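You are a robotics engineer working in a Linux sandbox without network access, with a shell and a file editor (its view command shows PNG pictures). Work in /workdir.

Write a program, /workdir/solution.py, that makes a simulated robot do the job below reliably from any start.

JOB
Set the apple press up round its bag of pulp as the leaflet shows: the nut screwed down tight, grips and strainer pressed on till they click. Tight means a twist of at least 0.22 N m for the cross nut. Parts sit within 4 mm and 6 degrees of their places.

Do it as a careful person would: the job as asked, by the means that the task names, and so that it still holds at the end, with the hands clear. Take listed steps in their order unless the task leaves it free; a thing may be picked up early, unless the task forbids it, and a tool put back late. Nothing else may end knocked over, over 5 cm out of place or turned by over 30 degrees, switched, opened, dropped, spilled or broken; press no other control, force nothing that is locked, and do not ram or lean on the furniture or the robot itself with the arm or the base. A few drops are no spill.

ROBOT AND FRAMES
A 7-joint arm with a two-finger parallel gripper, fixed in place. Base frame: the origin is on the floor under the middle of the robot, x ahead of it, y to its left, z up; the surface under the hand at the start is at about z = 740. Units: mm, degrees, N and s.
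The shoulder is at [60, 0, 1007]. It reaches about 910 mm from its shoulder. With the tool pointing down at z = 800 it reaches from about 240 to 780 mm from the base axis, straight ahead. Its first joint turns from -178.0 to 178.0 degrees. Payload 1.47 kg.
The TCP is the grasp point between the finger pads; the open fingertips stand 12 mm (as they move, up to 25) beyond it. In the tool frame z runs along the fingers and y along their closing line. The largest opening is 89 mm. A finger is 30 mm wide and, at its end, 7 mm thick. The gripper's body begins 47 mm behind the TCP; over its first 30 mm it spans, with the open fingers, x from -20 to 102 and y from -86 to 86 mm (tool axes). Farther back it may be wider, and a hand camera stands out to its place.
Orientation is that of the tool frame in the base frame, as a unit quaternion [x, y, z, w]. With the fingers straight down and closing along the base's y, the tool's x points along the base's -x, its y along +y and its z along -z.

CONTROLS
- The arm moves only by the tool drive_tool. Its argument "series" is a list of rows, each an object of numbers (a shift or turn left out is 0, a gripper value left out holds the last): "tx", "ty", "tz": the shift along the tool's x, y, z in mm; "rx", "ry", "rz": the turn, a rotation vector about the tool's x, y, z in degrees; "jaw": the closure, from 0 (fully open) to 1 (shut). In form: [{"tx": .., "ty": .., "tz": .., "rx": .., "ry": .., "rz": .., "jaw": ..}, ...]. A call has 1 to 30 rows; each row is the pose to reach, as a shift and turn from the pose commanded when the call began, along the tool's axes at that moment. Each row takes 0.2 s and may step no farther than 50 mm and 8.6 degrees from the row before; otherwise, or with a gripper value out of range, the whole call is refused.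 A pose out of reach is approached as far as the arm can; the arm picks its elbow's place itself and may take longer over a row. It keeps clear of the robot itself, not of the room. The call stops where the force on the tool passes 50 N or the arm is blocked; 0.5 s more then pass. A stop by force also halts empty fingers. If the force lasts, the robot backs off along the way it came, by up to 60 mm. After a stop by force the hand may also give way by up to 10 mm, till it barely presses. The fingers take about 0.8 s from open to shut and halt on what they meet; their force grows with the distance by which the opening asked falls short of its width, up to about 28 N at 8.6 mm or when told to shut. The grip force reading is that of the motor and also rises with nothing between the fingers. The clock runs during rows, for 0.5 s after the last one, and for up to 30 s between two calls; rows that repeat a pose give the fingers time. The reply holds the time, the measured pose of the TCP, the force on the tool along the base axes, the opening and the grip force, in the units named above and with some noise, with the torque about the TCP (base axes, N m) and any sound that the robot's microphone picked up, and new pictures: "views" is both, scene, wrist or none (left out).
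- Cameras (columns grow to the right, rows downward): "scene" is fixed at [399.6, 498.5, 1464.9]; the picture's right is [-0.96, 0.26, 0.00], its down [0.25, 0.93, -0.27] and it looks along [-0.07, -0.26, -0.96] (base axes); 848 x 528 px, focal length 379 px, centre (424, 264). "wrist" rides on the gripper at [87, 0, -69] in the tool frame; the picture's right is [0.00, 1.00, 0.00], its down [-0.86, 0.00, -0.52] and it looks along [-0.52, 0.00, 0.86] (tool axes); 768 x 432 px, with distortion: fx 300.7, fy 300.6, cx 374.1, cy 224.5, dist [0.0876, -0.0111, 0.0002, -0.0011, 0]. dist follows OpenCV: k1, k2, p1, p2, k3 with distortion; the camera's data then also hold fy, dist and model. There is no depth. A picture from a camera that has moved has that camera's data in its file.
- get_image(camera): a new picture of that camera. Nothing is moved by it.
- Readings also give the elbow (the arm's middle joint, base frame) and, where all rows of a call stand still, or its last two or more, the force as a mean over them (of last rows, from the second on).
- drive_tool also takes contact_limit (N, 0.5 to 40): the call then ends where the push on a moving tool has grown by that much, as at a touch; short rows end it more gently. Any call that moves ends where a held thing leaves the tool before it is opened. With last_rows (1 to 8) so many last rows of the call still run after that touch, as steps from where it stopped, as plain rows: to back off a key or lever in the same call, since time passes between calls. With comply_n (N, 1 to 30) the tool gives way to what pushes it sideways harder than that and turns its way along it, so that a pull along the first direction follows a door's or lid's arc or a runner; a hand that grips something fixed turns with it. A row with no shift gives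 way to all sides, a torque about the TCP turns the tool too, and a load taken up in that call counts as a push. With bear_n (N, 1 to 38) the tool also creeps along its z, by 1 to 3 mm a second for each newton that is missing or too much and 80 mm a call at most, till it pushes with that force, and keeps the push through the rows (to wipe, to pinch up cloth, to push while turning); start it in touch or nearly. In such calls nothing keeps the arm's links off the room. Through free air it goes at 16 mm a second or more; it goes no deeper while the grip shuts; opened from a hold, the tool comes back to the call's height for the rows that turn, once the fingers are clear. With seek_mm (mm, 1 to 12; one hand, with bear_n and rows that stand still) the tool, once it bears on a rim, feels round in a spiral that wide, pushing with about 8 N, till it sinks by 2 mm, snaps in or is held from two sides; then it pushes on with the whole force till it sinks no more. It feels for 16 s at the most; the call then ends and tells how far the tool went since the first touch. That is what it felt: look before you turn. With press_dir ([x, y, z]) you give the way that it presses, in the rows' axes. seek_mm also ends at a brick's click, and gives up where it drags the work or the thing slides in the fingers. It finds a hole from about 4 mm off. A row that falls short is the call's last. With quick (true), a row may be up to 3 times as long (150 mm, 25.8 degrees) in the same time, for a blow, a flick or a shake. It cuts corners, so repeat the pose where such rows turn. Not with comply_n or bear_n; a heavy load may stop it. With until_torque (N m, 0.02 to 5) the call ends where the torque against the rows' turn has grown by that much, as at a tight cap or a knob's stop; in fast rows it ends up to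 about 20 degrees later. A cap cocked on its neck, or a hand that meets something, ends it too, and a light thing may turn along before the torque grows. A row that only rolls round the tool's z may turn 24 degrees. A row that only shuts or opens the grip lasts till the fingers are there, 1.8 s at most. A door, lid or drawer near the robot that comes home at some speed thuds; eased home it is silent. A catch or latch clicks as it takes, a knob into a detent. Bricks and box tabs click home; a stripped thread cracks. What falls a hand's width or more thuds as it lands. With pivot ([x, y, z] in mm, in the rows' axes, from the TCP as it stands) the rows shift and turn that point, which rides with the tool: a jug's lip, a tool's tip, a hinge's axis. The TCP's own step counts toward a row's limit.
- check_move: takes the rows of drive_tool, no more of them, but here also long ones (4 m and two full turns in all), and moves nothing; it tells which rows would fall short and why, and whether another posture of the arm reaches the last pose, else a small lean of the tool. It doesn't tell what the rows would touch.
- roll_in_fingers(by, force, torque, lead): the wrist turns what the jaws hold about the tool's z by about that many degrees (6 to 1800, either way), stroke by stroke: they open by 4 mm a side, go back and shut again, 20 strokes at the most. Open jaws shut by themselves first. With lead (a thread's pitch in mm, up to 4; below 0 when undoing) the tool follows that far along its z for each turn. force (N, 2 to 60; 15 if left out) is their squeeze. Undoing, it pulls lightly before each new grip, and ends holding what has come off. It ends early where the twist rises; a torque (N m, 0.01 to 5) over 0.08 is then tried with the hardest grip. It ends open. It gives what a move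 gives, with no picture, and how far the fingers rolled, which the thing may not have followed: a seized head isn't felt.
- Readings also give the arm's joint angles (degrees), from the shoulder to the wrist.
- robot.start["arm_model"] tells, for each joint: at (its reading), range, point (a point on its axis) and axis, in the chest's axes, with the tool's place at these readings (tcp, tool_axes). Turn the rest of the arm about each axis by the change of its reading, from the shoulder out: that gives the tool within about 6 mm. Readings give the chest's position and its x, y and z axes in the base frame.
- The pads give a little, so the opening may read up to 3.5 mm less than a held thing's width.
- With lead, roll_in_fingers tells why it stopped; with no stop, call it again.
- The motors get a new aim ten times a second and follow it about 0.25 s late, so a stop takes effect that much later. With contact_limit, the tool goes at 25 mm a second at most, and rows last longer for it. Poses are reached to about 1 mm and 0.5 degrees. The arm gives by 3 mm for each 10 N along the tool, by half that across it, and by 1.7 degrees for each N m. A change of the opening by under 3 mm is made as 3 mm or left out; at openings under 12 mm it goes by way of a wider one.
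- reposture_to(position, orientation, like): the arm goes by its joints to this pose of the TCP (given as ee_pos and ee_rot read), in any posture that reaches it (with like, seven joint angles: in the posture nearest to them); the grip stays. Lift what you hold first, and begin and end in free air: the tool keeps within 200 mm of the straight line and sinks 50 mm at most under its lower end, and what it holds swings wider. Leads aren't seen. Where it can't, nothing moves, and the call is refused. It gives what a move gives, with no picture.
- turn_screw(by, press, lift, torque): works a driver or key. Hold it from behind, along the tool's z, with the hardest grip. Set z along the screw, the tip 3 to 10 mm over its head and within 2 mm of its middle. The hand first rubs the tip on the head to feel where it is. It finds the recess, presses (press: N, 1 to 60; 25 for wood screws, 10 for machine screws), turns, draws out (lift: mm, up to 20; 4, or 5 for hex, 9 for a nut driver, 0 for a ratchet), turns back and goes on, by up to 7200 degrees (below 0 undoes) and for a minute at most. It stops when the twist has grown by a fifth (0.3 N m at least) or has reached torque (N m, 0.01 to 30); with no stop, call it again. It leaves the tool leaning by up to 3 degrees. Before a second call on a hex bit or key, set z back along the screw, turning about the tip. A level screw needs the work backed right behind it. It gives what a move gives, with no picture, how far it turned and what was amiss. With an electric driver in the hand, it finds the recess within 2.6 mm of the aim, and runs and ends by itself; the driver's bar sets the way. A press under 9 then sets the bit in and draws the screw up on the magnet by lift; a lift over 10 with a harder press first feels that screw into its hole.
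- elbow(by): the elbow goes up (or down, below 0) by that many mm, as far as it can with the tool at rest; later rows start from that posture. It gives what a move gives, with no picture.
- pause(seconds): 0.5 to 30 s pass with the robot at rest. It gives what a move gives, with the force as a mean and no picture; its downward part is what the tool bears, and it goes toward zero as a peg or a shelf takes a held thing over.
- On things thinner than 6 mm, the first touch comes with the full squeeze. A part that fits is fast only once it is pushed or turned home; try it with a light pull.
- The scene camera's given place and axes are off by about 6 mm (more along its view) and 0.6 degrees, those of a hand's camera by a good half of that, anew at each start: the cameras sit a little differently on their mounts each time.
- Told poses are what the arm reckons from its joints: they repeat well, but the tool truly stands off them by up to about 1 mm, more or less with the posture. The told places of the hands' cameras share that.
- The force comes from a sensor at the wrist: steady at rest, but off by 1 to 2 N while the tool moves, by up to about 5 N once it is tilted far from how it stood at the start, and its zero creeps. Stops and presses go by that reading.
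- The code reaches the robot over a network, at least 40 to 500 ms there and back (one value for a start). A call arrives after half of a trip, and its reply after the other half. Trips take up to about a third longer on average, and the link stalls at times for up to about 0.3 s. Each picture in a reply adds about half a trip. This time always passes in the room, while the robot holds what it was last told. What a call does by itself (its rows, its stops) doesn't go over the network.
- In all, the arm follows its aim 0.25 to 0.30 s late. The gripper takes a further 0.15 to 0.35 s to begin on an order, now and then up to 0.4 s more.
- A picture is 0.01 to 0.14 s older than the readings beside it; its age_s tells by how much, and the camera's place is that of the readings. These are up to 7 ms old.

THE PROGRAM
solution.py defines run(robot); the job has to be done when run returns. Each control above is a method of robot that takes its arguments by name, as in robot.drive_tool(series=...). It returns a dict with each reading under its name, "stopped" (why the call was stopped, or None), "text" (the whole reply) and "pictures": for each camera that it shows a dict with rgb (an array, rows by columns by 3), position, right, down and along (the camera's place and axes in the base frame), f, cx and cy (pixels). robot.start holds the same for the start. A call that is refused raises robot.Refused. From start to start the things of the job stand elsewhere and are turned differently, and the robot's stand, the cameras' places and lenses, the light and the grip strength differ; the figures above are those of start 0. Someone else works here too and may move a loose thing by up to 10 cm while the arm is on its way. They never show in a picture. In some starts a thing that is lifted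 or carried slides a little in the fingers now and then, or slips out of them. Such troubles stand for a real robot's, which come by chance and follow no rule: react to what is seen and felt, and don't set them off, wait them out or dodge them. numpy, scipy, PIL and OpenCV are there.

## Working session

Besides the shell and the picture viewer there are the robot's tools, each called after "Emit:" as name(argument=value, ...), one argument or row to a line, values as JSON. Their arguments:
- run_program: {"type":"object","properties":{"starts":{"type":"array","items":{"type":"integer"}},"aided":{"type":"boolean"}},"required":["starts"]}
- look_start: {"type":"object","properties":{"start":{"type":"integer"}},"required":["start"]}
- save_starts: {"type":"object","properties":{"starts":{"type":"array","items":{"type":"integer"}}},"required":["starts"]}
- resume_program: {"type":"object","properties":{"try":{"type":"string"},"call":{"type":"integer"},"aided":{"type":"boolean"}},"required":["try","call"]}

Start 0 reads:
clock: 0.0
ee_pos: [345.0, 339.7, 1178.5]
ee_rot: [0.0, 1.0, 0.0, 0.0]
wrist_force: [0.0, 0.0, 0.0]
torque: [0.0, 0.0, 0.0]
width: 88.9
grasp_force: 0.0
joint angles: [49.3, -2.7, 0.7, 84.9, 0.0, 97.8, -130.0]
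elbow: [85.0, 30.1, 1302.1]
chest position: [-0.1, 0.1, 1007.0]
chest axes: [[1.0, 0.0, 0.0], [0.0, 1.0, 0.0], [0.0, 0.0, 1.0]]
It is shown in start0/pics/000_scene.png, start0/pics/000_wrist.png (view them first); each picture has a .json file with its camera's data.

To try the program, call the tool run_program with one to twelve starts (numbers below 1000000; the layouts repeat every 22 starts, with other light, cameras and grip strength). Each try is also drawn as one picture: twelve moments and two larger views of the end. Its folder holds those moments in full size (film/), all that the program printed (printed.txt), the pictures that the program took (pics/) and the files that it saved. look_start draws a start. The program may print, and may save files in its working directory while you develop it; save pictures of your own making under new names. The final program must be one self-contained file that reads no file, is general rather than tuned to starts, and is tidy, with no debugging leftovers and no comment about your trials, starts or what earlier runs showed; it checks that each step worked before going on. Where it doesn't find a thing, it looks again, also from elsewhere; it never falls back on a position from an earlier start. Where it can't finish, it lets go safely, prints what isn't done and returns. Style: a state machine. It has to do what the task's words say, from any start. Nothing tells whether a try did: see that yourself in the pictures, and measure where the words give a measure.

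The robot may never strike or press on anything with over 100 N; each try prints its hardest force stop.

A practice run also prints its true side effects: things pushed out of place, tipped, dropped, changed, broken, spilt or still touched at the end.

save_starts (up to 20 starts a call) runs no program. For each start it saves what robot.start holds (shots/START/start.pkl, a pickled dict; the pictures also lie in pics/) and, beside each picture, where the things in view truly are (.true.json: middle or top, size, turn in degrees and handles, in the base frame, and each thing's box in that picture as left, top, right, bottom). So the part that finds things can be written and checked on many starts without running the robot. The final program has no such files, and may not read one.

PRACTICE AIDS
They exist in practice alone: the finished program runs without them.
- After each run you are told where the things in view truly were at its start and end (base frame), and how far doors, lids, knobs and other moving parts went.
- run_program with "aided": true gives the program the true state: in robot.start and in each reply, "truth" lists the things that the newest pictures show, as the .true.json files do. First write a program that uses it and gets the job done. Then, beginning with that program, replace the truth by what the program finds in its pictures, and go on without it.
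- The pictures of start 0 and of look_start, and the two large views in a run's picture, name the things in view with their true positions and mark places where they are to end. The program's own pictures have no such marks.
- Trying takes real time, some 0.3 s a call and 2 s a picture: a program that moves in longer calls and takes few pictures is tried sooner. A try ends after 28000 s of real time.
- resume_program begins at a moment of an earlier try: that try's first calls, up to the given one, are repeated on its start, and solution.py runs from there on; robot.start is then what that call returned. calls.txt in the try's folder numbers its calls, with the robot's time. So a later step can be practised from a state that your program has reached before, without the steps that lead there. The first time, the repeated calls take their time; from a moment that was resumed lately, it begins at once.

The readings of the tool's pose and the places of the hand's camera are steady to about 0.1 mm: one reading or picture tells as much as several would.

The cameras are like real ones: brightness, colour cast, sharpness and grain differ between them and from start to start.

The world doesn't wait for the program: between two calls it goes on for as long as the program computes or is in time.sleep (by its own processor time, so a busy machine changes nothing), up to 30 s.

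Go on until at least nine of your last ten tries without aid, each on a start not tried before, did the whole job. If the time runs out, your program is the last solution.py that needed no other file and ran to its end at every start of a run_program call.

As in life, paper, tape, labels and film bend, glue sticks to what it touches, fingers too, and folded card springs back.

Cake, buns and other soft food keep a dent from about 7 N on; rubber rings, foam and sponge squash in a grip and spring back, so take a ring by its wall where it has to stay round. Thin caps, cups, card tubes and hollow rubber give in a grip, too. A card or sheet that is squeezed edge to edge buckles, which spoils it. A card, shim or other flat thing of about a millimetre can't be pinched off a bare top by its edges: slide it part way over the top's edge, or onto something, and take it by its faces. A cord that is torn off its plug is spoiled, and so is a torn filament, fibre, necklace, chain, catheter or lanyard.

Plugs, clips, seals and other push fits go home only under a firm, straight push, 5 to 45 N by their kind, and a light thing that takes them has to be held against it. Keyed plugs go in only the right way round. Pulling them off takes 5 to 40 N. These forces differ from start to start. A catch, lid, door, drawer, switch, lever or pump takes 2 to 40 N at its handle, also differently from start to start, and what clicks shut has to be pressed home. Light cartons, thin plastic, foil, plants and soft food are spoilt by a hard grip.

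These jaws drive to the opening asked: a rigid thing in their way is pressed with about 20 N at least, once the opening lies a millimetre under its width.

```bash
cd /workdir && ls -laR . | head -50 && cat start0/pics/*.json && nproc && python3 -c "import cv2, scipy, numpy; print(cv2.__version__, scipy.__version__, numpy.__version__)"
```

```text
.:
total 16
drwxr-xr-x  4 agent agent 4096 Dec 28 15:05 .
drwxr-xr-x 22 root  root  4096 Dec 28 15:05 ..
drwxr-xr-x  2 agent agent 4096 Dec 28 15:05 pics
drwxr-xr-x  3 agent agent 4096 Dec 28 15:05 start0

./pics:
total 8
drwxr-xr-x 2 agent agent 4096 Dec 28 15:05 .
drwxr-xr-x 4 agent agent 4096 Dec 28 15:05 ..

./start0:
total 12
drwxr-xr-x 3 agent agent 4096 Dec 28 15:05 .
drwxr-xr-x 4 agent agent 4096 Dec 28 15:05 ..
drwxr-xr-x 2 agent agent 4096 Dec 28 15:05 pics

./start0/pics:
total 1280
drwxr-xr-x 2 agent agent   4096 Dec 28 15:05 .
drwxr-xr-x 3 agent agent   4096 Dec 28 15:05 ..
-rw-r--r-- 1 agent agent    196 Jan  1  1970 000_scene.json
-rw-r--r-- 1 agent agent 805177 Jan  1  1970 000_scene.png
-rw-r--r-- 1 agent agent    274 Jan  1  1970 000_wrist.json
-rw-r--r-- 1 agent agent 484886 Jan  1  1970 000_wrist.png
{"position": [399.6, 498.5, 1464.9], "right": [-0.9647, 0.2633, 0.0], "down": [0.2536, 0.9292, -0.2688], "along": [-0.0708, -0.2593, -0.9632], "f": 378.9, "cx": 424.0, "cy": 264.0, "age_s": 0.114}{"position": [258.9, 339.9, 1248.0], "right": [0.0008, 1.0, -0.0005], "down": [0.8557, -0.0005, 0.5175], "along": [0.5175, -0.0008, -0.8557], "f": 300.7, "cx": 374.1, "cy": 224.5, "fy": 300.6, "dist": [0.0876, -0.0111, 0.0002, -0.0011, 0], "model": "radial", "age_s": 0.032}2
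4.12.0 1.16.1 2.3.5
```

View /workdir/start0/pics/000_scene.png

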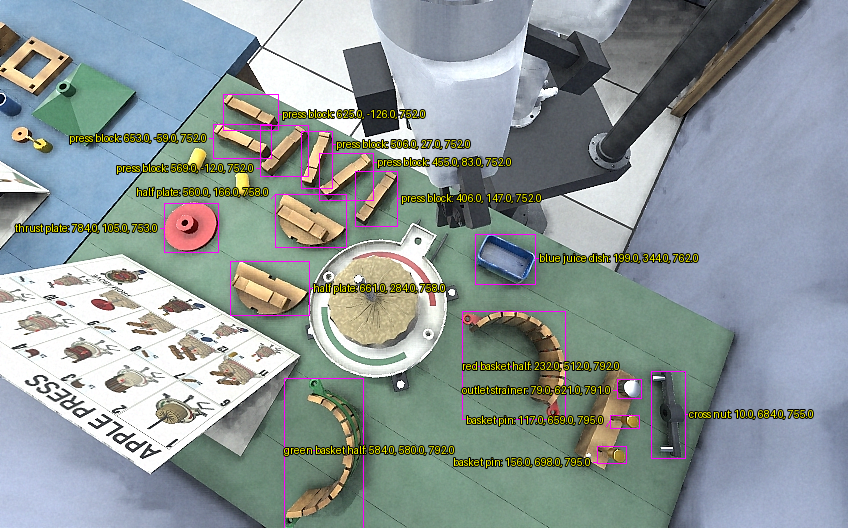

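View /workdir/start0/pics/000_wrist.png

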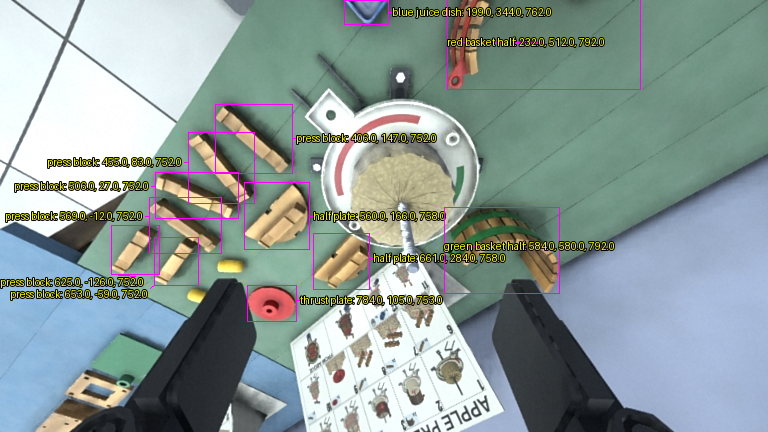

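Emit:
save_starts(
  starts=[0,1,2,3,4,5,6,7,8,9,10,11,12,13,14,15,16,17,18,19],
)

```text
shots/0: start.pkl, pics/000_scene.true.json, pics/000_wrist.true.json
shots/1: start.pkl, pics/000_scene.true.json, pics/000_wrist.true.json
shots/2: start.pkl, pics/000_scene.true.json, pics/000_wrist.true.json
shots/3: start.pkl, pics/000_scene.true.json, pics/000_wrist.true.json
shots/4: start.pkl, pics/000_scene.true.json, pics/000_wrist.true.json
shots/5: start.pkl, pics/000_scene.true.json, pics/000_wrist.true.json
shots/6: start.pkl, pics/000_scene.true.json, pics/000_wrist.true.json
shots/7: start.pkl, pics/000_scene.true.json, pics/000_wrist.true.json
shots/8: start.pkl, pics/000_scene.true.json, pics/000_wrist.true.json
shots/9: start.pkl, pics/000_scene.true.json, pics/000_wrist.true.json
shots/10: start.pkl, pics/000_scene.true.json, pics/000_wrist.true.json
shots/11: start.pkl, pics/000_scene.true.json, pics/000_wrist.true.json
shots/12: start.pkl, pics/000_scene.true.json, pics/000_wrist.true.json
shots/13: start.pkl, pics/000_scene.true.json, pics/000_wrist.true.json
shots/14: start.pkl, pics/000_scene.true.json, pics/000_wrist.true.json
shots/15: start.pkl, pics/000_scene.true.json, pics/000_wrist.true.json
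shots/16: start.pkl, pics/000_scene.true.json, pics/000_wrist.true.json
shots/17: start.pkl, pics/000_scene.true.json, pics/000_wrist.true.json
shots/18: start.pkl, pics/000_scene.true.json, pics/000_wrist.true.json
shots/19: start.pkl, pics/000_scene.true.json, pics/000_wrist.true.json
```

Emit:
look_start(
  start=1,
)

```text
clock: 0.0
ee_pos: [391.3, 10.5, 1119.9]
ee_rot: [0.002, 1.0, 0.002, 0.0]
wrist_force: [0.0, 0.0, 0.0]
torque: [0.0, 0.0, 0.0]
width: 88.9
grasp_force: 0.0
joint angles: [69.9, -44.3, -41.6, 115.7, -27.8, 99.1, -147.1]
elbow: [31.9, -178.0, 1244.0]
chest position: [0.1, 0.1, 1007.2]
chest axes: [[1.0, -0.0002, 0.0], [0.0002, 1.0, 0.0], [0.0, 0.0, 1.0]]
pictures: runs/002_start1/pics/000_scene.png, runs/002_start1/pics/000_wrist.png
```

```bash
cd /workdir && ls -R shots/0 runs; python3 -m json.tool --compact shots/0/pics/000_scene.true.json; echo; cat shots/0/pics/000_wrist.true.json; python3 -c "
import pickle
d=pickle.load(open('shots/0/start.pkl','rb'))
for k,v in d.items():
    if k=='pictures':
        for c,p in v.items():
            print(c,{a:(b if a!='rgb' else b.shape) for a,b in p.items()})
    else: print(k,v)
"
```

```text
runs:
002_start1

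runs/002_start1:
pics

runs/002_start1/pics:
000_scene.json
000_scene.png
000_wrist.json
000_wrist.png

shots/0:
pics
start.pkl

shots/0/pics:
000_scene.json
000_scene.png
000_scene.true.json
000_wrist.json
000_wrist.png
000_wrist.true.json
{"time_s":0.0,"things":[{"name":"half plate","centre":[560.0,166.0,758.0],"size":[149.0,73.0,36.0],"yaw":-46.0,"tilt":0,"foot_top_z":[740.0,776.0],"box":[275,194,346,247]},{"name":"half plate","centre":[661.0,284.0,758.0],"size":[149.0,73.0,36.0],"yaw":-40.0,"tilt":0,"foot_top_z":[740.0,776.0],"box":[230,261,309,315]},{"name":"press block","centre":[625.0,-126.0,752.0],"size":[120.0,22.0,24.0],"yaw":-44.0,"tilt":0,"foot_top_z":[740.0,764.0],"box":[223,94,278,130]},{"name":"press block","centre":[406.0,147.0,752.0],"size":[120.0,22.0,24.0],"yaw":43.0,"tilt":0,"foot_top_z":[740.0,764.0],"box":[355,171,397,226]},{"name":"press block","centre":[455.0,83.0,752.0],"size":[120.0,22.0,24.0],"yaw":26.0,"tilt":0,"foot_top_z":[740.0,764.0],"box":[319,153,373,200]},{"name":"press block","centre":[506.0,27.0,752.0],"size":[120.0,22.0,24.0],"yaw":60.0,"tilt":0,"foot_top_z":[740.0,764.0],"box":[301,131,332,188]},{"name":"press block","centre":[569.0,-12.0,752.0],"size":[120.0,22.0,24.0],"yaw":39.0,"tilt":0,"foot_top_z":[740.0,764.0],"box":[260,125,308,176]},{"name":"press block","centre":[653.0,-59.0,752.0],"size":[120.0,22.0,24.0],"yaw":-41.0,"tilt":0,"foot_top_z":[740.0,764.0],"box":[213,124,271,158]},{"name":"thrust plate","centre":[784.0,105.0,753.0],"size":[104.0,104.0,26.0],"yaw":94.0,"tilt":0,"foot_top_z":[740.0,766.0],"box":[164,203,218,252]},{"name":"blue juice dish","centre":[199.0,344.0,762.0],"size":[56.0,100.0,44.0],"yaw":48.0,"tilt":0,"foot_top_z":[740.0,784.0],"box":[475,234,535,284]},{"name":"green basket half","centre":[584.0,580.0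,792.0],"size":[216.0,94.0,105.0],"yaw":68.0,"tilt":0,"foot_top_z":[740.0,845.0],"box":[284,378,363,528]},{"name":"red basket half","centre":[232.0,512.0,792.0],"size":[216.0,94.0,105.0],"yaw":116.0,"tilt":0,"foot_top_z":[740.0,845.0],"box":[462,311,565,419]},{"name":"basket pin","centre":[117.0,659.0,795.0],"size":[19.0,19.0,102.0],"yaw":-45.0,"tilt":2,"foot_top_z":[744.0,846.0],"box":[610,415,639,428]},{"name":"basket pin","centre":[156.0,698.0,795.0],"size":[19.0,19.0,102.0],"yaw":-45.0,"tilt":2,"foot_top_z":[744.0,846.0],"box":[597,446,626,463]},{"name":"cross nut","centre":[10.0,684.0,755.0],"size":[140.0,30.0,40.0],"yaw":72.0,"tilt":90,"foot_top_z":[740.0,770.0],"box":[651,371,685,458]},{"name":"outlet strainer","centre":[79.0,621.0,791.0],"size":[28.0,28.0,41.0],"yaw":-45.0,"tilt":0,"foot_top_z":[771.0,812.0],"box":[617,379,641,398]}]}

{"time_s": 0.0, "things": [{"name": "half plate", "centre": [560.0, 166.0, 758.0], "size": [149.0, 73.0, 36.0], "yaw": -46.0, "tilt": 0, "foot_top_z": [740.0, 776.0], "box": [244, 182, 309, 249]}, {"name": "half plate", "centre": [661.0, 284.0, 758.0], "size": [149.0, 73.0, 36.0], "yaw": -40.0, "tilt": 0, "foot_top_z": [740.0, 776.0], "box": [313, 233, 369, 289]}, {"name": "press block", "centre": [625.0, -126.0, 752.0], "size": [120.0, 22.0, 24.0], "yaw": -44.0, "tilt": 0, "foot_top_z": [740.0, 764.0], "box": [111, 225, 159, 274]}, {"name": "press block", "centre": [406.0, 147.0, 752.0], "size": [120.0, 22.0, 24.0], "yaw": 43.0, "tilt": 0, "foot_top_z": [740.0, 764.0], "box": [215, 104, 292, 173]}, {"name": "press block", "centre": [455.0, 83.0, 752.0], "size": [120.0, 22.0, 24.0], "yaw": 26.0, "tilt": 0, "foot_top_z": [740.0, 764.0], "box": [188, 132, 254, 203]}, {"name": "press block", "centre": [506.0, 27.0, 752.0], "size": [120.0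, 22.0, 24.0], "yaw": 60.0, "tilt": 0, "foot_top_z": [740.0, 764.0], "box": [155, 172, 238, 218]}, {"name": "press block", "centre": [569.0, -12.0, 752.0], "size": [120.0, 22.0, 24.0], "yaw": 39.0, "tilt": 0, "foot_top_z": [740.0, 764.0], "box": [149, 197, 221, 253]}, {"name": "press block", "centre": [653.0, -59.0, 752.0], "size": [120.0, 22.0, 24.0], "yaw": -41.0, "tilt": 0, "foot_top_z": [740.0, 764.0], "box": [154, 237, 198, 285]}, {"name": "thrust plate", "centre": [784.0, 105.0, 753.0], "size": [104.0, 104.0, 26.0], "yaw": 94.0, "tilt": 0, "foot_top_z": [740.0, 766.0], "box": [247, 285, 296, 321]}, {"name": "blue juice dish", "centre": [199.0, 344.0, 762.0], "size": [56.0, 100.0, 44.0], "yaw": 48.0, "tilt": 0, "foot_top_z": [740.0, 784.0], "box": [344, 0, 388, 24]}, {"name": "green basket half", "centre": [584.0, 580.0, 792.0], "size": [216.0, 94.0, 105.0], "yaw": 68.0, "tilt": 0, "foot_top_z": [740.0, 845.0], "box": [444, 207, 559, 293]}, {"name": "red basket half", "centre": [232.0, 512.0, 792.0], "size": [216.0, 94.0, 105.0], "yaw": 116.0, "tilt": 0, "foot_top_z": [740.0, 845.0], "box": [447, -10, 640, 89]}, {"name": "basket pin", "centre": [117.0, 659.0, 795.0], "size": [19.0, 19.0, 102.0], "yaw": -45.0, "tilt": 2, "foot_top_z": [744.0, 846.0]}, {"name": "basket pin", "centre": [156.0, 698.0, 795.0], "size": [19.0, 19.0, 102.0], "yaw": -45.0, "tilt": 2, "foot_top_z": [744.0, 846.0]}, {"name": "cross nut", "centre": [10.0, 684.0, 755.0], "size": [140.0, 30.0, 40.0], "yaw": 72.0, "tilt": 90, "foot_top_z": [740.0, 770.0]}, {"name": "outlet strainer", "centre": [79.0, 621.0, 791.0], "size": [28.0, 28.0, 41.0], "yaw": -45.0, "tilt": 0, "foot_top_z": [771.0, 812.0]}]}stopped None
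text clock: 0.0
ee_pos: [345.0, 339.7, 1178.5]
ee_rot: [0.0, 1.0, 0.0, 0.0]
wrist_force: [0.0, 0.0, 0.0]
torque: [0.0, 0.0, 0.0]
width: 88.9
grasp_force: 0.0
joint angles: [49.3, -2.7, 0.7, 84.9, 0.0, 97.8, -130.0]
elbow: [85.0, 30.1, 1302.1]
chest position: [-0.1, 0.1, 1007.0]
chest axes: [[1.0, 0.0, 0.0], [0.0, 1.0, 0.0], [0.0, 0.0, 1.0]]
clock 0.0
ee_pos [345.0, 339.7, 1178.5]
ee_rot [0.0, 1.0, 0.0, 0.0]
wrist_force [0.0, 0.0, 0.0]
torque [0.0, 0.0, 0.0]
width 88.9
grasp_force 0.0
joint angles [49.3, -2.7, 0.7, 84.9, 0.0, 97.8, -130.0]
elbow [85.0, 30.1, 1302.1]
chest position [-0.1, 0.1, 1007.0]
chest axes [[1.0, 0.0, 0.0], [0.0, 1.0, 0.0], [0.0, 0.0, 1.0]]
scene {'position': array([ 399.6,  498.5, 1464.9]), 'right': array([-0.9647,  0.2633,  0.    ]), 'down': array([ 0.2536,  0.9292, -0.2688]), 'along': array([-0.0708, -0.2593, -0.9632]), 'f': 378.9, 'cx': 424.0, 'cy': 264.0, 'age_s': 0.114, 'rgb': (528, 848, 3)}
wrist {'position': array([ 258.9,  339.9, 1248. ]), 'right': array([ 8.e-04,  1.e+00, -5.e-04]), 'down': array([ 8.557e-01, -5.000e-04,  5.175e-01]), 'along': array([ 5.175e-01, -8.000e-04, -8.557e-01]), 'f': 300.7, 'cx': 374.1, 'cy': 224.5, 'fy': 300.6, 'dist': array([ 0.0876, -0.0111,  0.0002, -0.0011,  0.    ]), 'model': 'radial', 'age_s': 0.032, 'rgb': (432, 768, 3)}
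arm_model {'at': [49.27, -2.7, 0.71, 84.9, 0.01, 97.83, -130.01], 'range': [[-175.0, 175.0], [-116.0, 118.0], [-175.0, 175.0], [-3.0, 181.0], [-175.0, 175.0], [-95.0, 178.0], [-175.0, 175.0]], 'point': [[60.0, 0.0, 0.0], [60.0, 0.0, 0.0], [51.0, -10.5, 292.7], [84.7, 29.7, 295.1], [296.1, 281.6, 418.4], [296.1, 281.6, 418.4], [344.9, 339.7, 321.4]], 'axis': [[0.0, 0.0, 1.0], [-0.7578, 0.6525, 0.0], [-0.0308, -0.0357, 0.9989], [-0.7659, 0.643, -0.0006], [0.637, 0.7588, 0.1358], [-0.7659, 0.643, -0.0005], [0.0001, -0.0006, -1.0]], 'slides': [False, False, False, False, False, False, False], 'tcp': [345.0, 339.6, 171.6], 'tool_axes': [[-1.0, 0.0, -0.0001], [0.0, 1.0, -0.0006], [0.0001, -0.0006, -1.0]]}
```

View /workdir/runs/002_start1/pics/000_scene.png

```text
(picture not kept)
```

View /workdir/runs/002_start1/pics/000_wrist.png

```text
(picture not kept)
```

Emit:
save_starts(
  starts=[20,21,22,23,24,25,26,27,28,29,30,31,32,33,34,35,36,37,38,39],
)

```text
shots/20: start.pkl, pics/000_scene.true.json, pics/000_wrist.true.json
shots/21: start.pkl, pics/000_scene.true.json, pics/000_wrist.true.json
shots/22: start.pkl, pics/000_scene.true.json, pics/000_wrist.true.json
shots/23: start.pkl, pics/000_scene.true.json, pics/000_wrist.true.json
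shots/24: start.pkl, pics/000_scene.true.json, pics/000_wrist.true.json
shots/25: start.pkl, pics/000_scene.true.json, pics/000_wrist.true.json
shots/26: start.pkl, pics/000_scene.true.json, pics/000_wrist.true.json
shots/27: start.pkl, pics/000_scene.true.json, pics/000_wrist.true.json
shots/28: start.pkl, pics/000_scene.true.json, pics/000_wrist.true.json
shots/29: start.pkl, pics/000_scene.true.json, pics/000_wrist.true.json
shots/30: start.pkl, pics/000_scene.true.json, pics/000_wrist.true.json
shots/31: start.pkl, pics/000_scene.true.json, pics/000_wrist.true.json
shots/32: start.pkl, pics/000_scene.true.json, pics/000_wrist.true.json
shots/33: start.pkl, pics/000_scene.true.json, pics/000_wrist.true.json
shots/34: start.pkl, pics/000_scene.true.json, pics/000_wrist.true.json
shots/35: start.pkl, pics/000_scene.true.json, pics/000_wrist.true.json
shots/36: start.pkl, pics/000_scene.true.json, pics/000_wrist.true.json
shots/37: start.pkl, pics/000_scene.true.json, pics/000_wrist.true.json
shots/38: start.pkl, pics/000_scene.true.json, pics/000_wrist.true.json
shots/39: start.pkl, pics/000_scene.true.json, pics/000_wrist.true.json
```

```bash
cd /workdir && mkdir -p tmp && cat > tmp/mont.py <<'E'
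import pickle,cv2,numpy as np,json
for k in range(4):
    ims=[]
    for s in range(k*6,k*6+6):
        d=pickle.load(open(f'shots/{s}/start.pkl','rb'))
        im=d['pictures']['scene']['rgb'][:,:,::-1].copy()
        cv2.putText(im,str(s),(10,30),0,1,(0,0,255),2)
        ims.append(im)
    cv2.imwrite(f'tmp/m{k}.jpg',np.vstack([np.hstack(ims[i:i+2]) for i in (0,2,4)]))
for s in range(40):
    d=pickle.load(open(f'shots/{s}/start.pkl','rb'))
    p=d['pictures']['scene'];w=d['pictures']['wrist']
    print(s,d['ee_pos'],d['chest position'],p['position'],p['along'],p['f'],p['rgb'].shape,w['f'],w['cx'],w['cy'],w['dist'][:2])
E
python3 tmp/mont.py
```

```text
0 [345.0, 339.7, 1178.5] [-0.1, 0.1, 1007.0] [ 399.6  498.5 1464.9] [-0.0708 -0.2593 -0.9632] 378.9 (528, 848, 3) 300.7 374.1 224.5 [ 0.0876 -0.0111]
1 [391.3, 10.5, 1119.9] [0.1, 0.1, 1007.2] [ 220.2  497.8 1465.1] [ 0.0439 -0.3678 -0.9289] 283.1 (528, 848, 3) 300.7 374.1 224.5 [ 0.0876 -0.0111]
2 [430.5, -276.3, 1134.7] [0.1, -0.0, 1006.9] [  53.3 -647.8 1456.7] [ 0.5569  0.3726 -0.7423] 405.7 (528, 848, 3) 300.7 374.1 224.5 [ 0.0876 -0.0111]
3 [382.1, 63.0, 1195.0] [-0.1, 0.1, 1007.0] [ 218.6  647.2 1465.5] [-0.2409 -0.4618 -0.8537] 290.7 (528, 848, 3) 300.7 374.1 224.5 [ 0.0876 -0.0111]
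4 [379.0, 94.0, 1139.3] [0.1, -0.0, 1007.0] [ 221.4 -497.9 1464.7] [ 0.2382  0.3659 -0.8997] 283.1 (528, 848, 3) 300.7 374.1 224.5 [ 0.0876 -0.0111]
5 [371.9, -69.5, 1138.7] [-0.1, 0.2, 1006.9] [ 401.2 -646.6 1465.8] [ 0.1919  0.5757 -0.7948] 338.4 (528, 848, 3) 300.7 374.1 224.5 [ 0.0876 -0.0111]
6 [299.1, 115.5, 1207.8] [0.1, 0.0, 1007.0] [ 399.2  497.3 1464.9] [-0.1357 -0.4722 -0.871 ] 283.1 (528, 848, 3) 300.7 374.1 224.5 [ 0.0876 -0.0111]
7 [320.6, 319.9, 1170.6] [-0.1, 0.0, 1006.9] [ 222.2 -495.5 1467.5] [ 0.3835  0.7757 -0.5012] 434.0 (528, 848, 3) 300.7 374.1 224.5 [ 0.0876 -0.0111]
8 [318.7, 29.7, 1201.5] [-0.1, -0.0, 1007.0] [  53.1 -498.  1456.5] [ 0.5342  0.3524 -0.7684] 340.4 (528, 848, 3) 300.7 374.1 224.5 [ 0.0876 -0.0111]
9 [373.6, -56.1, 1168.1] [0.0, 0.1, 1007.0] [ 221.9 -646.9 1456.4] [ 0.3174  0.5218 -0.7918] 324.9 (528, 848, 3) 300.7 374.1 224.5 [ 0.0876 -0.0111]
10 [53.2, 385.2, 1208.7] [0.1, -0.1, 1006.9] [ 398.2  647.1 1465.7] [-0.3046 -0.5013 -0.8099] 340.9 (528, 848, 3) 300.7 374.1 224.5 [ 0.0876 -0.0111]
11 [337.5, -114.9, 1126.6] [0.1, 0.0, 1007.0] [ 397.6 -647.2 1466. ] [-0.4193  0.4727 -0.7751] 283.1 (528, 848, 3) 300.7 374.1 224.5 [ 0.0876 -0.0111]
12 [319.9, 10.1, 1206.3] [-0.0, 0.0, 1007.0] [ 399.9  646.9 1465.5] [-0.0172 -0.5264 -0.8501] 283.1 (528, 848, 3) 300.7 374.1 224.5 [ 0.0876 -0.0111]
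13 [194.9, 357.4, 1196.6] [-0.1, -0.0, 1007.1] [ 399.2  498.  1465. ] [-0.1402 -0.3435 -0.9286] 320.4 (528, 848, 3) 300.7 374.1 224.5 [ 0.0876 -0.0111]
14 [365.1, -169.8, 1145.1] [-0.1, 0.0, 1007.1] [ 398.7 -647.1 1465.6] [-0.2334  0.4842 -0.8433] 327.3 (528, 848, 3) 300.7 374.1 224.5 [ 0.0876 -0.0111]
15 [401.2, -79.4, 1147.0] [-0.1, -0.1, 1007.1] [  55.6 -497.9 1454.3] [ 0.6222  0.2351 -0.7468] 405.8 (528, 848, 3) 300.7 374.1 224.5 [ 0.0876 -0.0111]
16 [284.5, 149.4, 1187.2] [0.0, 0.1, 1007.2] [  51.  -496.4 1456. ] [ 0.1706  0.6101 -0.7737] 308.7 (528, 848, 3) 300.7 374.1 224.5 [ 0.0876 -0.0111]
17 [368.5, 37.6, 1113.6] [-0.1, 0.1, 1006.9] [  54.3 -648.9 1466.2] [ 0.7358  0.1988 -0.6474] 331.6 (528, 848, 3) 300.7 374.1 224.5 [ 0.0876 -0.0111]
18 [264.7, -352.4, 1133.8] [0.0, 0.2, 1007.0] [ 398.9 -497.5 1455.8] [-0.1808  0.4285 -0.8853] 325.1 (528, 848, 3) 300.7 374.1 224.5 [ 0.0876 -0.0111]
19 [433.3, -162.4, 1146.8] [0.1, 0.1, 1007.0] [ 398.9 -497.7 1465.3] [-0.185   0.4009 -0.8973] 326.2 (528, 848, 3) 300.7 374.1 224.5 [ 0.0876 -0.0111]
20 [303.5, 102.4, 1190.3] [-0.0, 0.1, 1007.0] [  51.2  496.8 1465.7] [ 0.1996 -0.5351 -0.8209] 328.4 (528, 848, 3) 300.7 374.1 224.5 [ 0.0876 -0.0111]
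21 [267.7, -348.1, 1177.9] [-0.0, 0.1, 1007.0] [ 221.3  497.  1456.1] [ 0.2273 -0.5114 -0.8287] 283.1 (528, 848, 3) 300.7 374.1 224.5 [ 0.0876 -0.0111]
22 [357.6, -111.7, 1132.3] [0.3, 0.0, 1006.9] [ 221.   498.4 1464.9] [ 0.1551 -0.2586 -0.9535] 283.1 (528, 848, 3) 300.7 374.1 224.5 [ 0.0876 -0.0111]
23 [294.8, 125.6, 1208.4] [0.1, -0.0, 1007.0] [ 400.5  498.  1465.1] [ 0.0898 -0.3545 -0.9307] 283.1 (528, 848, 3) 300.7 374.1 224.5 [ 0.0876 -0.0111]
24 [298.6, -199.0, 1192.1] [-0.0, 0.0, 1006.9] [  53.6 -499.  1456.5] [ 0.6175  0.1808 -0.7655] 349.7 (528, 848, 3) 300.7 374.1 224.5 [ 0.0876 -0.0111]
25 [389.0, -44.2, 1134.9] [-0.0, -0.1, 1006.9] [ 398.5  497.6 1465.4] [-0.2583 -0.409  -0.8752] 327.6 (528, 848, 3) 300.7 374.1 224.5 [ 0.0876 -0.0111]
26 [154.0, -379.2, 1132.7] [-0.0, -0.0, 1007.0] [ 398.3 -498.4 1464.7] [-0.2987  0.2608 -0.918 ] 332.2 (528, 848, 3) 300.7 374.1 224.5 [ 0.0876 -0.0111]
27 [390.0, 32.9, 1110.9] [0.2, 0.1, 1007.1] [  53.8 -498.3 1306.4] [ 0.661   0.3006 -0.6876] 343.2 (528, 848, 3) 300.7 374.1 224.5 [ 0.0876 -0.0111]
28 [377.5, -105.1, 1111.8] [-0.0, -0.0, 1006.9] [ 221.3  497.9 1304.7] [ 0.2326 -0.3509 -0.9071] 283.1 (528, 848, 3) 300.7 374.1 224.5 [ 0.0876 -0.0111]
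29 [223.1, 290.3, 1159.1] [-0.0, -0.1, 1006.9] [ 218.9 -495.  1467.6] [-0.1893  0.843  -0.5034] 327.4 (528, 848, 3) 300.7 374.1 224.5 [ 0.0876 -0.0111]
30 [422.4, -236.3, 1173.3] [-0.0, -0.0, 1007.1] [  52.4 -646.7 1456.8] [ 0.4058  0.562  -0.7207] 404.4 (528, 848, 3) 300.7 374.1 224.5 [ 0.0876 -0.0111]
31 [350.9, -341.3, 1177.5] [-0.0, -0.0, 1007.0] [  54.2 -500.4 1456.9] [ 0.7077 -0.0562 -0.7042] 283.1 (528, 848, 3) 300.7 374.1 224.5 [ 0.0876 -0.0111]
32 [188.8, 363.0, 1187.0] [0.0, -0.1, 1007.0] [ 399.4  497.5 1465.2] [-0.1028 -0.4215 -0.901 ] 283.1 (528, 848, 3) 300.7 374.1 224.5 [ 0.0876 -0.0111]
33 [472.9, -247.9, 1153.2] [-0.1, 0.1, 1006.7] [ 222.4 -647.2 1466. ] [ 0.4069  0.4748 -0.7804] 403.4 (528, 848, 3) 300.7 374.1 224.5 [ 0.0876 -0.0111]
34 [366.3, 282.6, 1126.5] [-0.0, -0.2, 1006.9] [ 399.3  647.7 1465.2] [-0.1204 -0.4032 -0.9072] 362.7 (528, 848, 3) 300.7 374.1 224.5 [ 0.0876 -0.0111]
35 [199.0, 418.0, 1201.8] [0.1, -0.0, 1007.0] [ 402.5 -495.4 1308. ] [ 0.4358  0.7922 -0.4272] 354.7 (528, 848, 3) 300.7 374.1 224.5 [ 0.0876 -0.0111]
36 [350.7, 81.2, 1158.7] [-0.1, 0.1, 1007.0] [ 400.9 -497.9 1305.1] [ 0.159   0.3582 -0.92  ] 283.1 (528, 848, 3) 300.7 374.1 224.5 [ 0.0876 -0.0111]
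37 [386.5, -61.8, 1131.3] [0.0, -0.0, 1007.1] [  53.6 -497.8 1297. ] [ 0.6234  0.3713 -0.6881] 306.2 (528, 848, 3) 300.7 374.1 224.5 [ 0.0876 -0.0111]
38 [431.2, -129.8, 1174.6] [0.0, 0.0, 1007.0] [ 221.  -496.7 1295.7] [ 0.1757  0.5499 -0.8165] 283.1 (528, 848, 3) 300.7 374.1 224.5 [ 0.0876 -0.0111]
39 [388.4, 25.3, 1111.1] [-0.0, 0.2, 1007.2] [  53.  -647.4 1465.7] [ 0.5114  0.4537 -0.7298] 381.8 (528, 848, 3) 300.7 374.1 224.5 [ 0.0876 -0.0111]
```

View /workdir/tmp/m0.jpg

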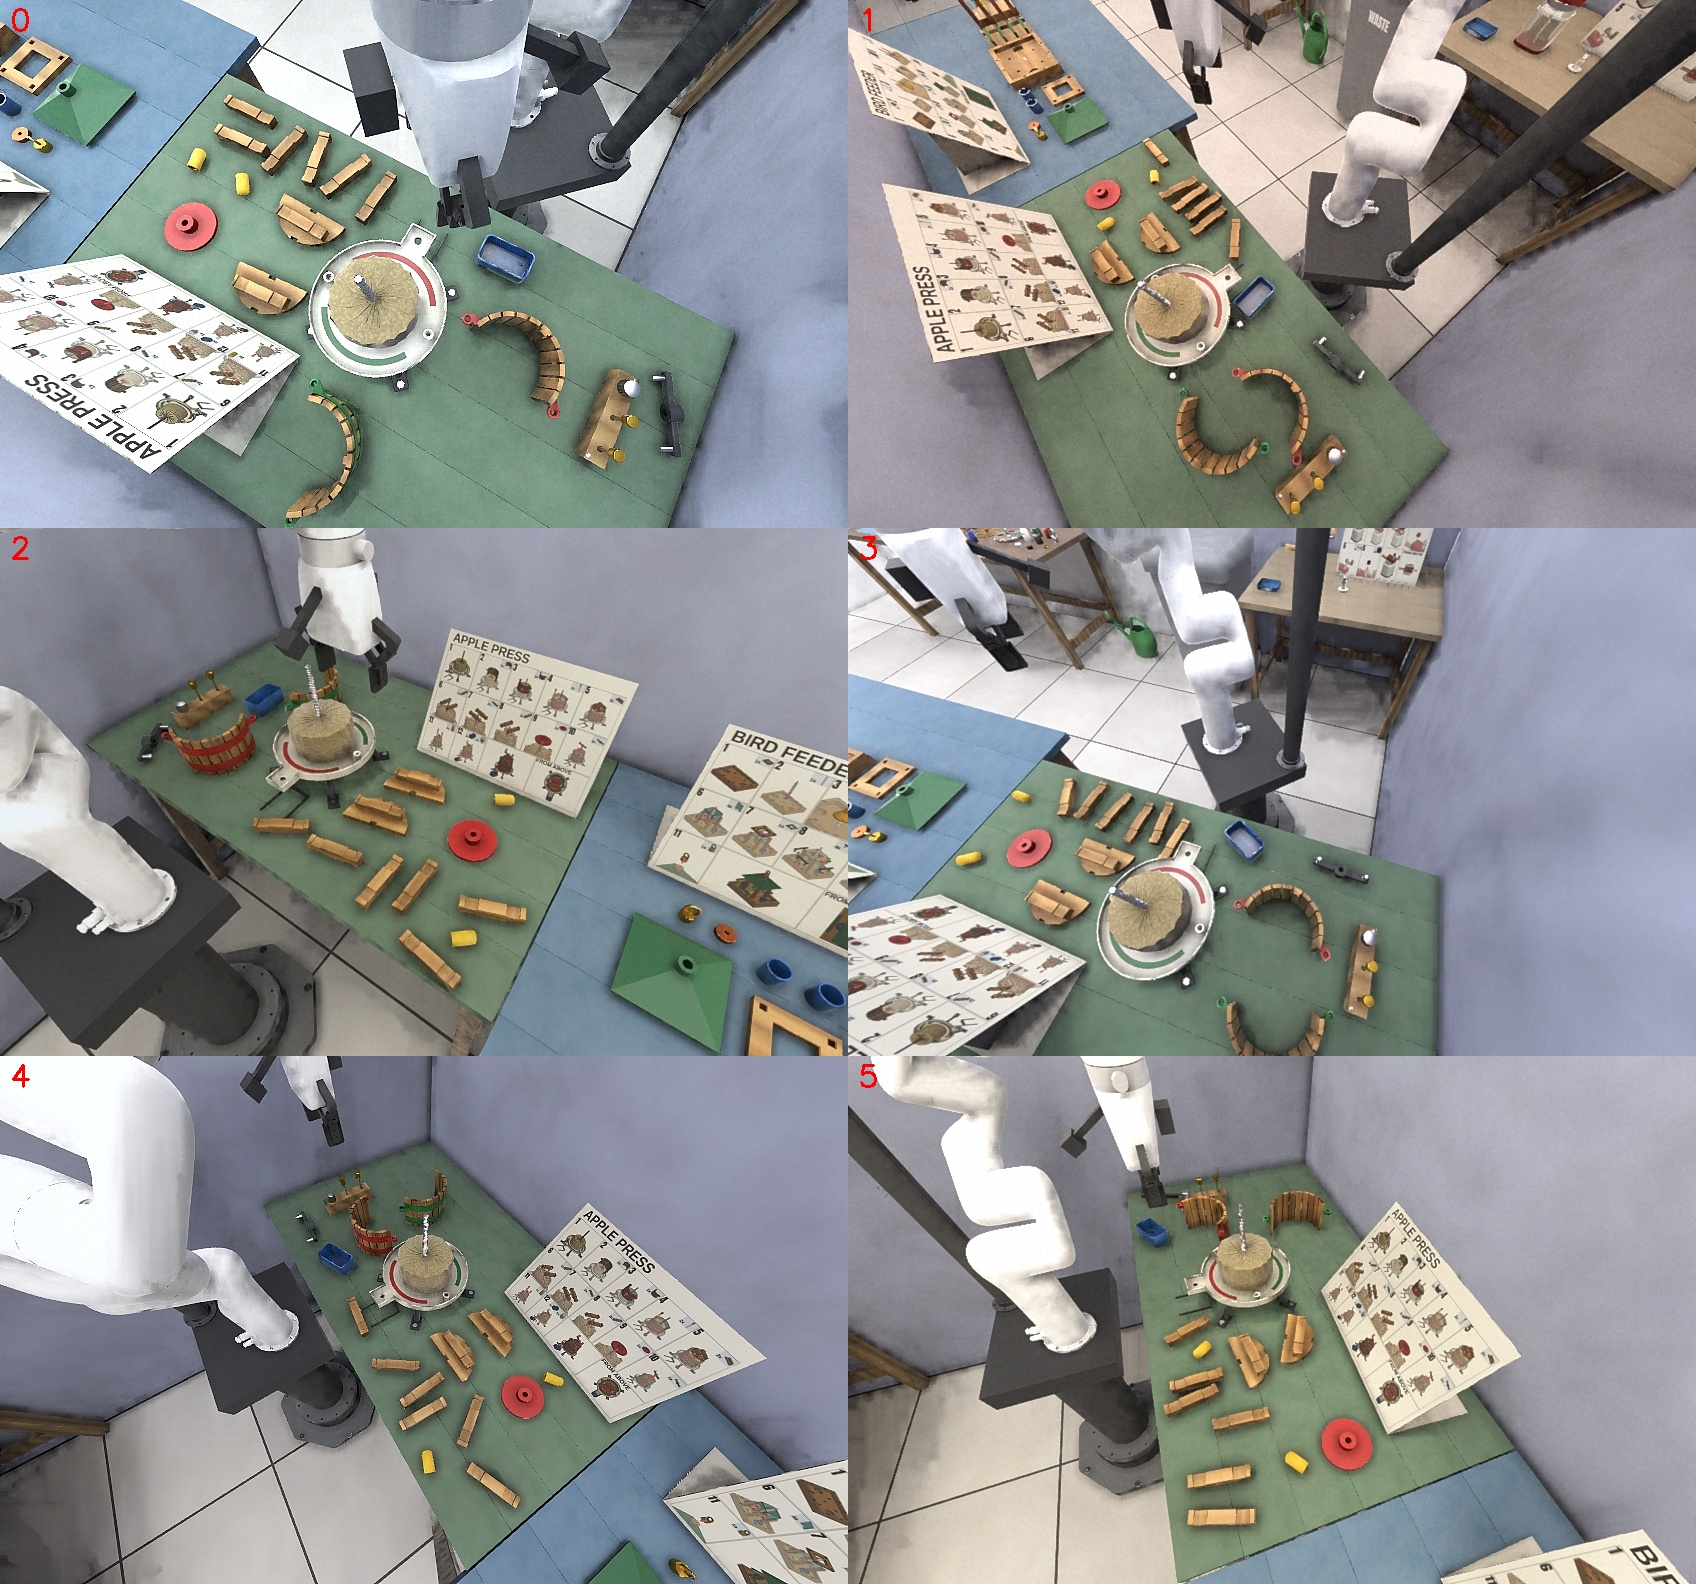

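```bash
cd /workdir && cat > tmp/tr.py <<'E'
import json,numpy as np
names=set()
for s in range(24):
    t=json.load(open(f'shots/{s}/pics/000_scene.true.json'))['things']
    o=[]
    for x in t:
        names.add(x['name'])
        if x['name'] in('basket pin','outlet strainer','cross nut','thrust plate','green basket half'):
            o.append(f"{x['name'][:5]}{[int(v) for v in x['centre'][:2]]}y{int(x['yaw'])}t{x['tilt']}")
    r=[(np.hypot(x['centre'][0]-60,x['centre'][1]),x['name']) for x in t]
    print(s,len(t),' '.join(o),int(max(r)[0]),max(r)[1][:6],int(min(r)[0]))
print(names)
E
python3 tmp/tr.py
```

```text
0 16 thrus[784, 105]y94t0 green[584, 580]y68t0 baske[117, 659]y-45t2 baske[156, 698]y-45t2 cross[10, 684]y72t90 outle[79, 621]y-45t0 781 green  371
1 16 thrus[789, 37]y-111t0 green[324, 617]y-23t0 baske[117, 659]y-45t2 baske[156, 698]y-45t2 cross[66, 437]y-35t90 outle[79, 621]y-45t0 729 thrust 335
2 16 thrus[524, -461]y129t0 green[690, 107]y-167t0 baske[499, 383]y-90t2 baske[554, 383]y-90t2 cross[335, 379]y37t90 outle[445, 383]y-90t0 663 press  286
3 16 thrus[648, 118]y132t0 green[257, 737]y-34t0 baske[46, 730]y-45t2 baske[85, 769]y-45t2 cross[-34, 540]y-49t0 outle[8, 692]y-45t0 769 basket 334
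4 16 thrus[509, -507]y-91t0 green[662, 141]y-161t0 baske[449, 333]y-90t2 baske[504, 333]y-90t2 cross[280, 297]y-94t90 outle[395, 333]y-90t0 677 thrust 227
5 16 thrus[611, -483]y-86t0 green[758, 220]y-8t0 baske[499, 433]y-90t2 baske[554, 433]y-90t2 cross[362, 527]y161t90 outle[445, 433]y-90t0 732 thrust 306
6 16 thrus[553, -375]y-94t0 green[647, 248]y140t0 baske[499, 483]y-90t2 baske[554, 483]y-90t2 cross[293, 336]y-83t90 outle[445, 483]y-90t0 690 basket 288
7 16 thrus[690, 116]y-125t0 green[373, 610]y-115t0 baske[82, 694]y-45t2 baske[121, 733]y-45t2 cross[220, 813]y163t90 outle[44, 656]y-45t0 828 cross  328
8 16 thrus[459, -598]y-115t0 green[622, 193]y127t0 baske[449, 333]y-90t2 baske[504, 333]y-90t2 cross[272, 177]y-125t90 outle[395, 333]y-90t0 718 thrust 255
9 16 thrus[279, -508]y5t0 green[634, 248]y105t0 baske[449, 433]y-90t2 baske[504, 433]y-90t2 cross[599, 496]y107t90 outle[395, 433]y-90t0 732 cross  239
10 16 thrus[738, 133]y-98t0 green[317, 699]y-125t0 baske[46, 730]y-45t2 baske[85, 769]y-45t2 cross[-114, 642]y152t90 outle[9, 692]y-45t0 769 basket 335
11 16 thrus[542, -437]y-157t0 green[602, 280]y148t0 baske[449, 433]y-90t2 baske[504, 433]y-90t2 cross[259, 338]y124t90 outle[395, 433]y-90t0 650 thrust 224
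12 16 thrus[857, 98]y-111t0 green[424, 616]y173t0 baske[152, 694]y-45t2 baske[191, 733]y-45t2 cross[8, 654]y-158t90 outle[115, 656]y-45t0 803 thrust 390
13 16 thrus[690, 30]y-12t0 green[492, 560]y152t0 baske[81, 694]y-45t2 baske[120, 733]y-45t2 cross[64, 491]y72t90 outle[44, 656]y-45t0 758 press  331
14 16 thrus[553, -459]y92t0 green[626, 263]y-59t0 baske[499, 433]y-90t2 baske[554, 433]y-90t2 outle[445, 433]y-90t0 673 thrust 311
15 16 thrus[625, -532]y175t0 green[675, 153]y68t0 baske[549, 333]y-90t2 baske[604, 333]y-90t2 cross[334, 284]y93t90 outle[495, 333]y-90t0 776 thrust 313
16 16 thrus[492, -350]y-83t0 green[626, 292]y101t0 baske[449, 483]y-90t2 baske[504, 483]y-90t2 cross[307, 465]y60t90 outle[395, 483]y-90t0 656 basket 216
17 16 thrus[513, -400]y-85t0 green[689, 379]y59t0 baske[449, 433]y-90t2 baske[504, 433]y-90t2 cross[403, 504]y170t90 outle[395, 433]y-90t0 734 green  219
18 16 thrus[474, -521]y-178t0 green[649, 181]y-82t0 baske[449, 383]y-90t2 baske[504, 383]y-90t2 cross[247, 255]y-81t90 outle[395, 383]y-90t0 665 thrust 244
19 16 thrus[138, -693]y-109t0 green[732, -227]y64t0 baske[694, -11]y-135t2 baske[733, -49]y-135t2 cross[474, -65]y5t90 outle[656, 27]y-135t0 709 green  252
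20 16 thrus[576, -392]y-15t0 green[740, 290]y-168t0 baske[499, 533]y-90t2 baske[554, 533]y-90t2 cross[340, 513]y-96t90 outle[445, 533]y-90t0 739 green  297
21 16 thrus[584, -424]y-177t0 green[587, 295]y-77t0 baske[499, 483]y-90t2 baske[554, 483]y-90t2 cross[297, 464]y-103t90 outle[445, 483]y-90t0 690 basket 236
22 16 thrus[784, 105]y94t0 green[584, 580]y68t0 baske[117, 659]y-45t2 baske[156, 698]y-45t2 cross[11, 684]y72t90 outle[79, 621]y-45t0 781 green  371
23 16 thrus[789, 37]y-111t0 green[324, 617]y-23t0 baske[117, 659]y-45t2 cross[66, 437]y-35t90 outle[79, 621]y-45t0 729 thrust 335
{'cross nut', 'thrust plate', 'half plate', 'basket pin', 'red basket half', 'press block', 'outlet strainer', 'blue juice dish', 'yellow grip', 'green basket half'}
```

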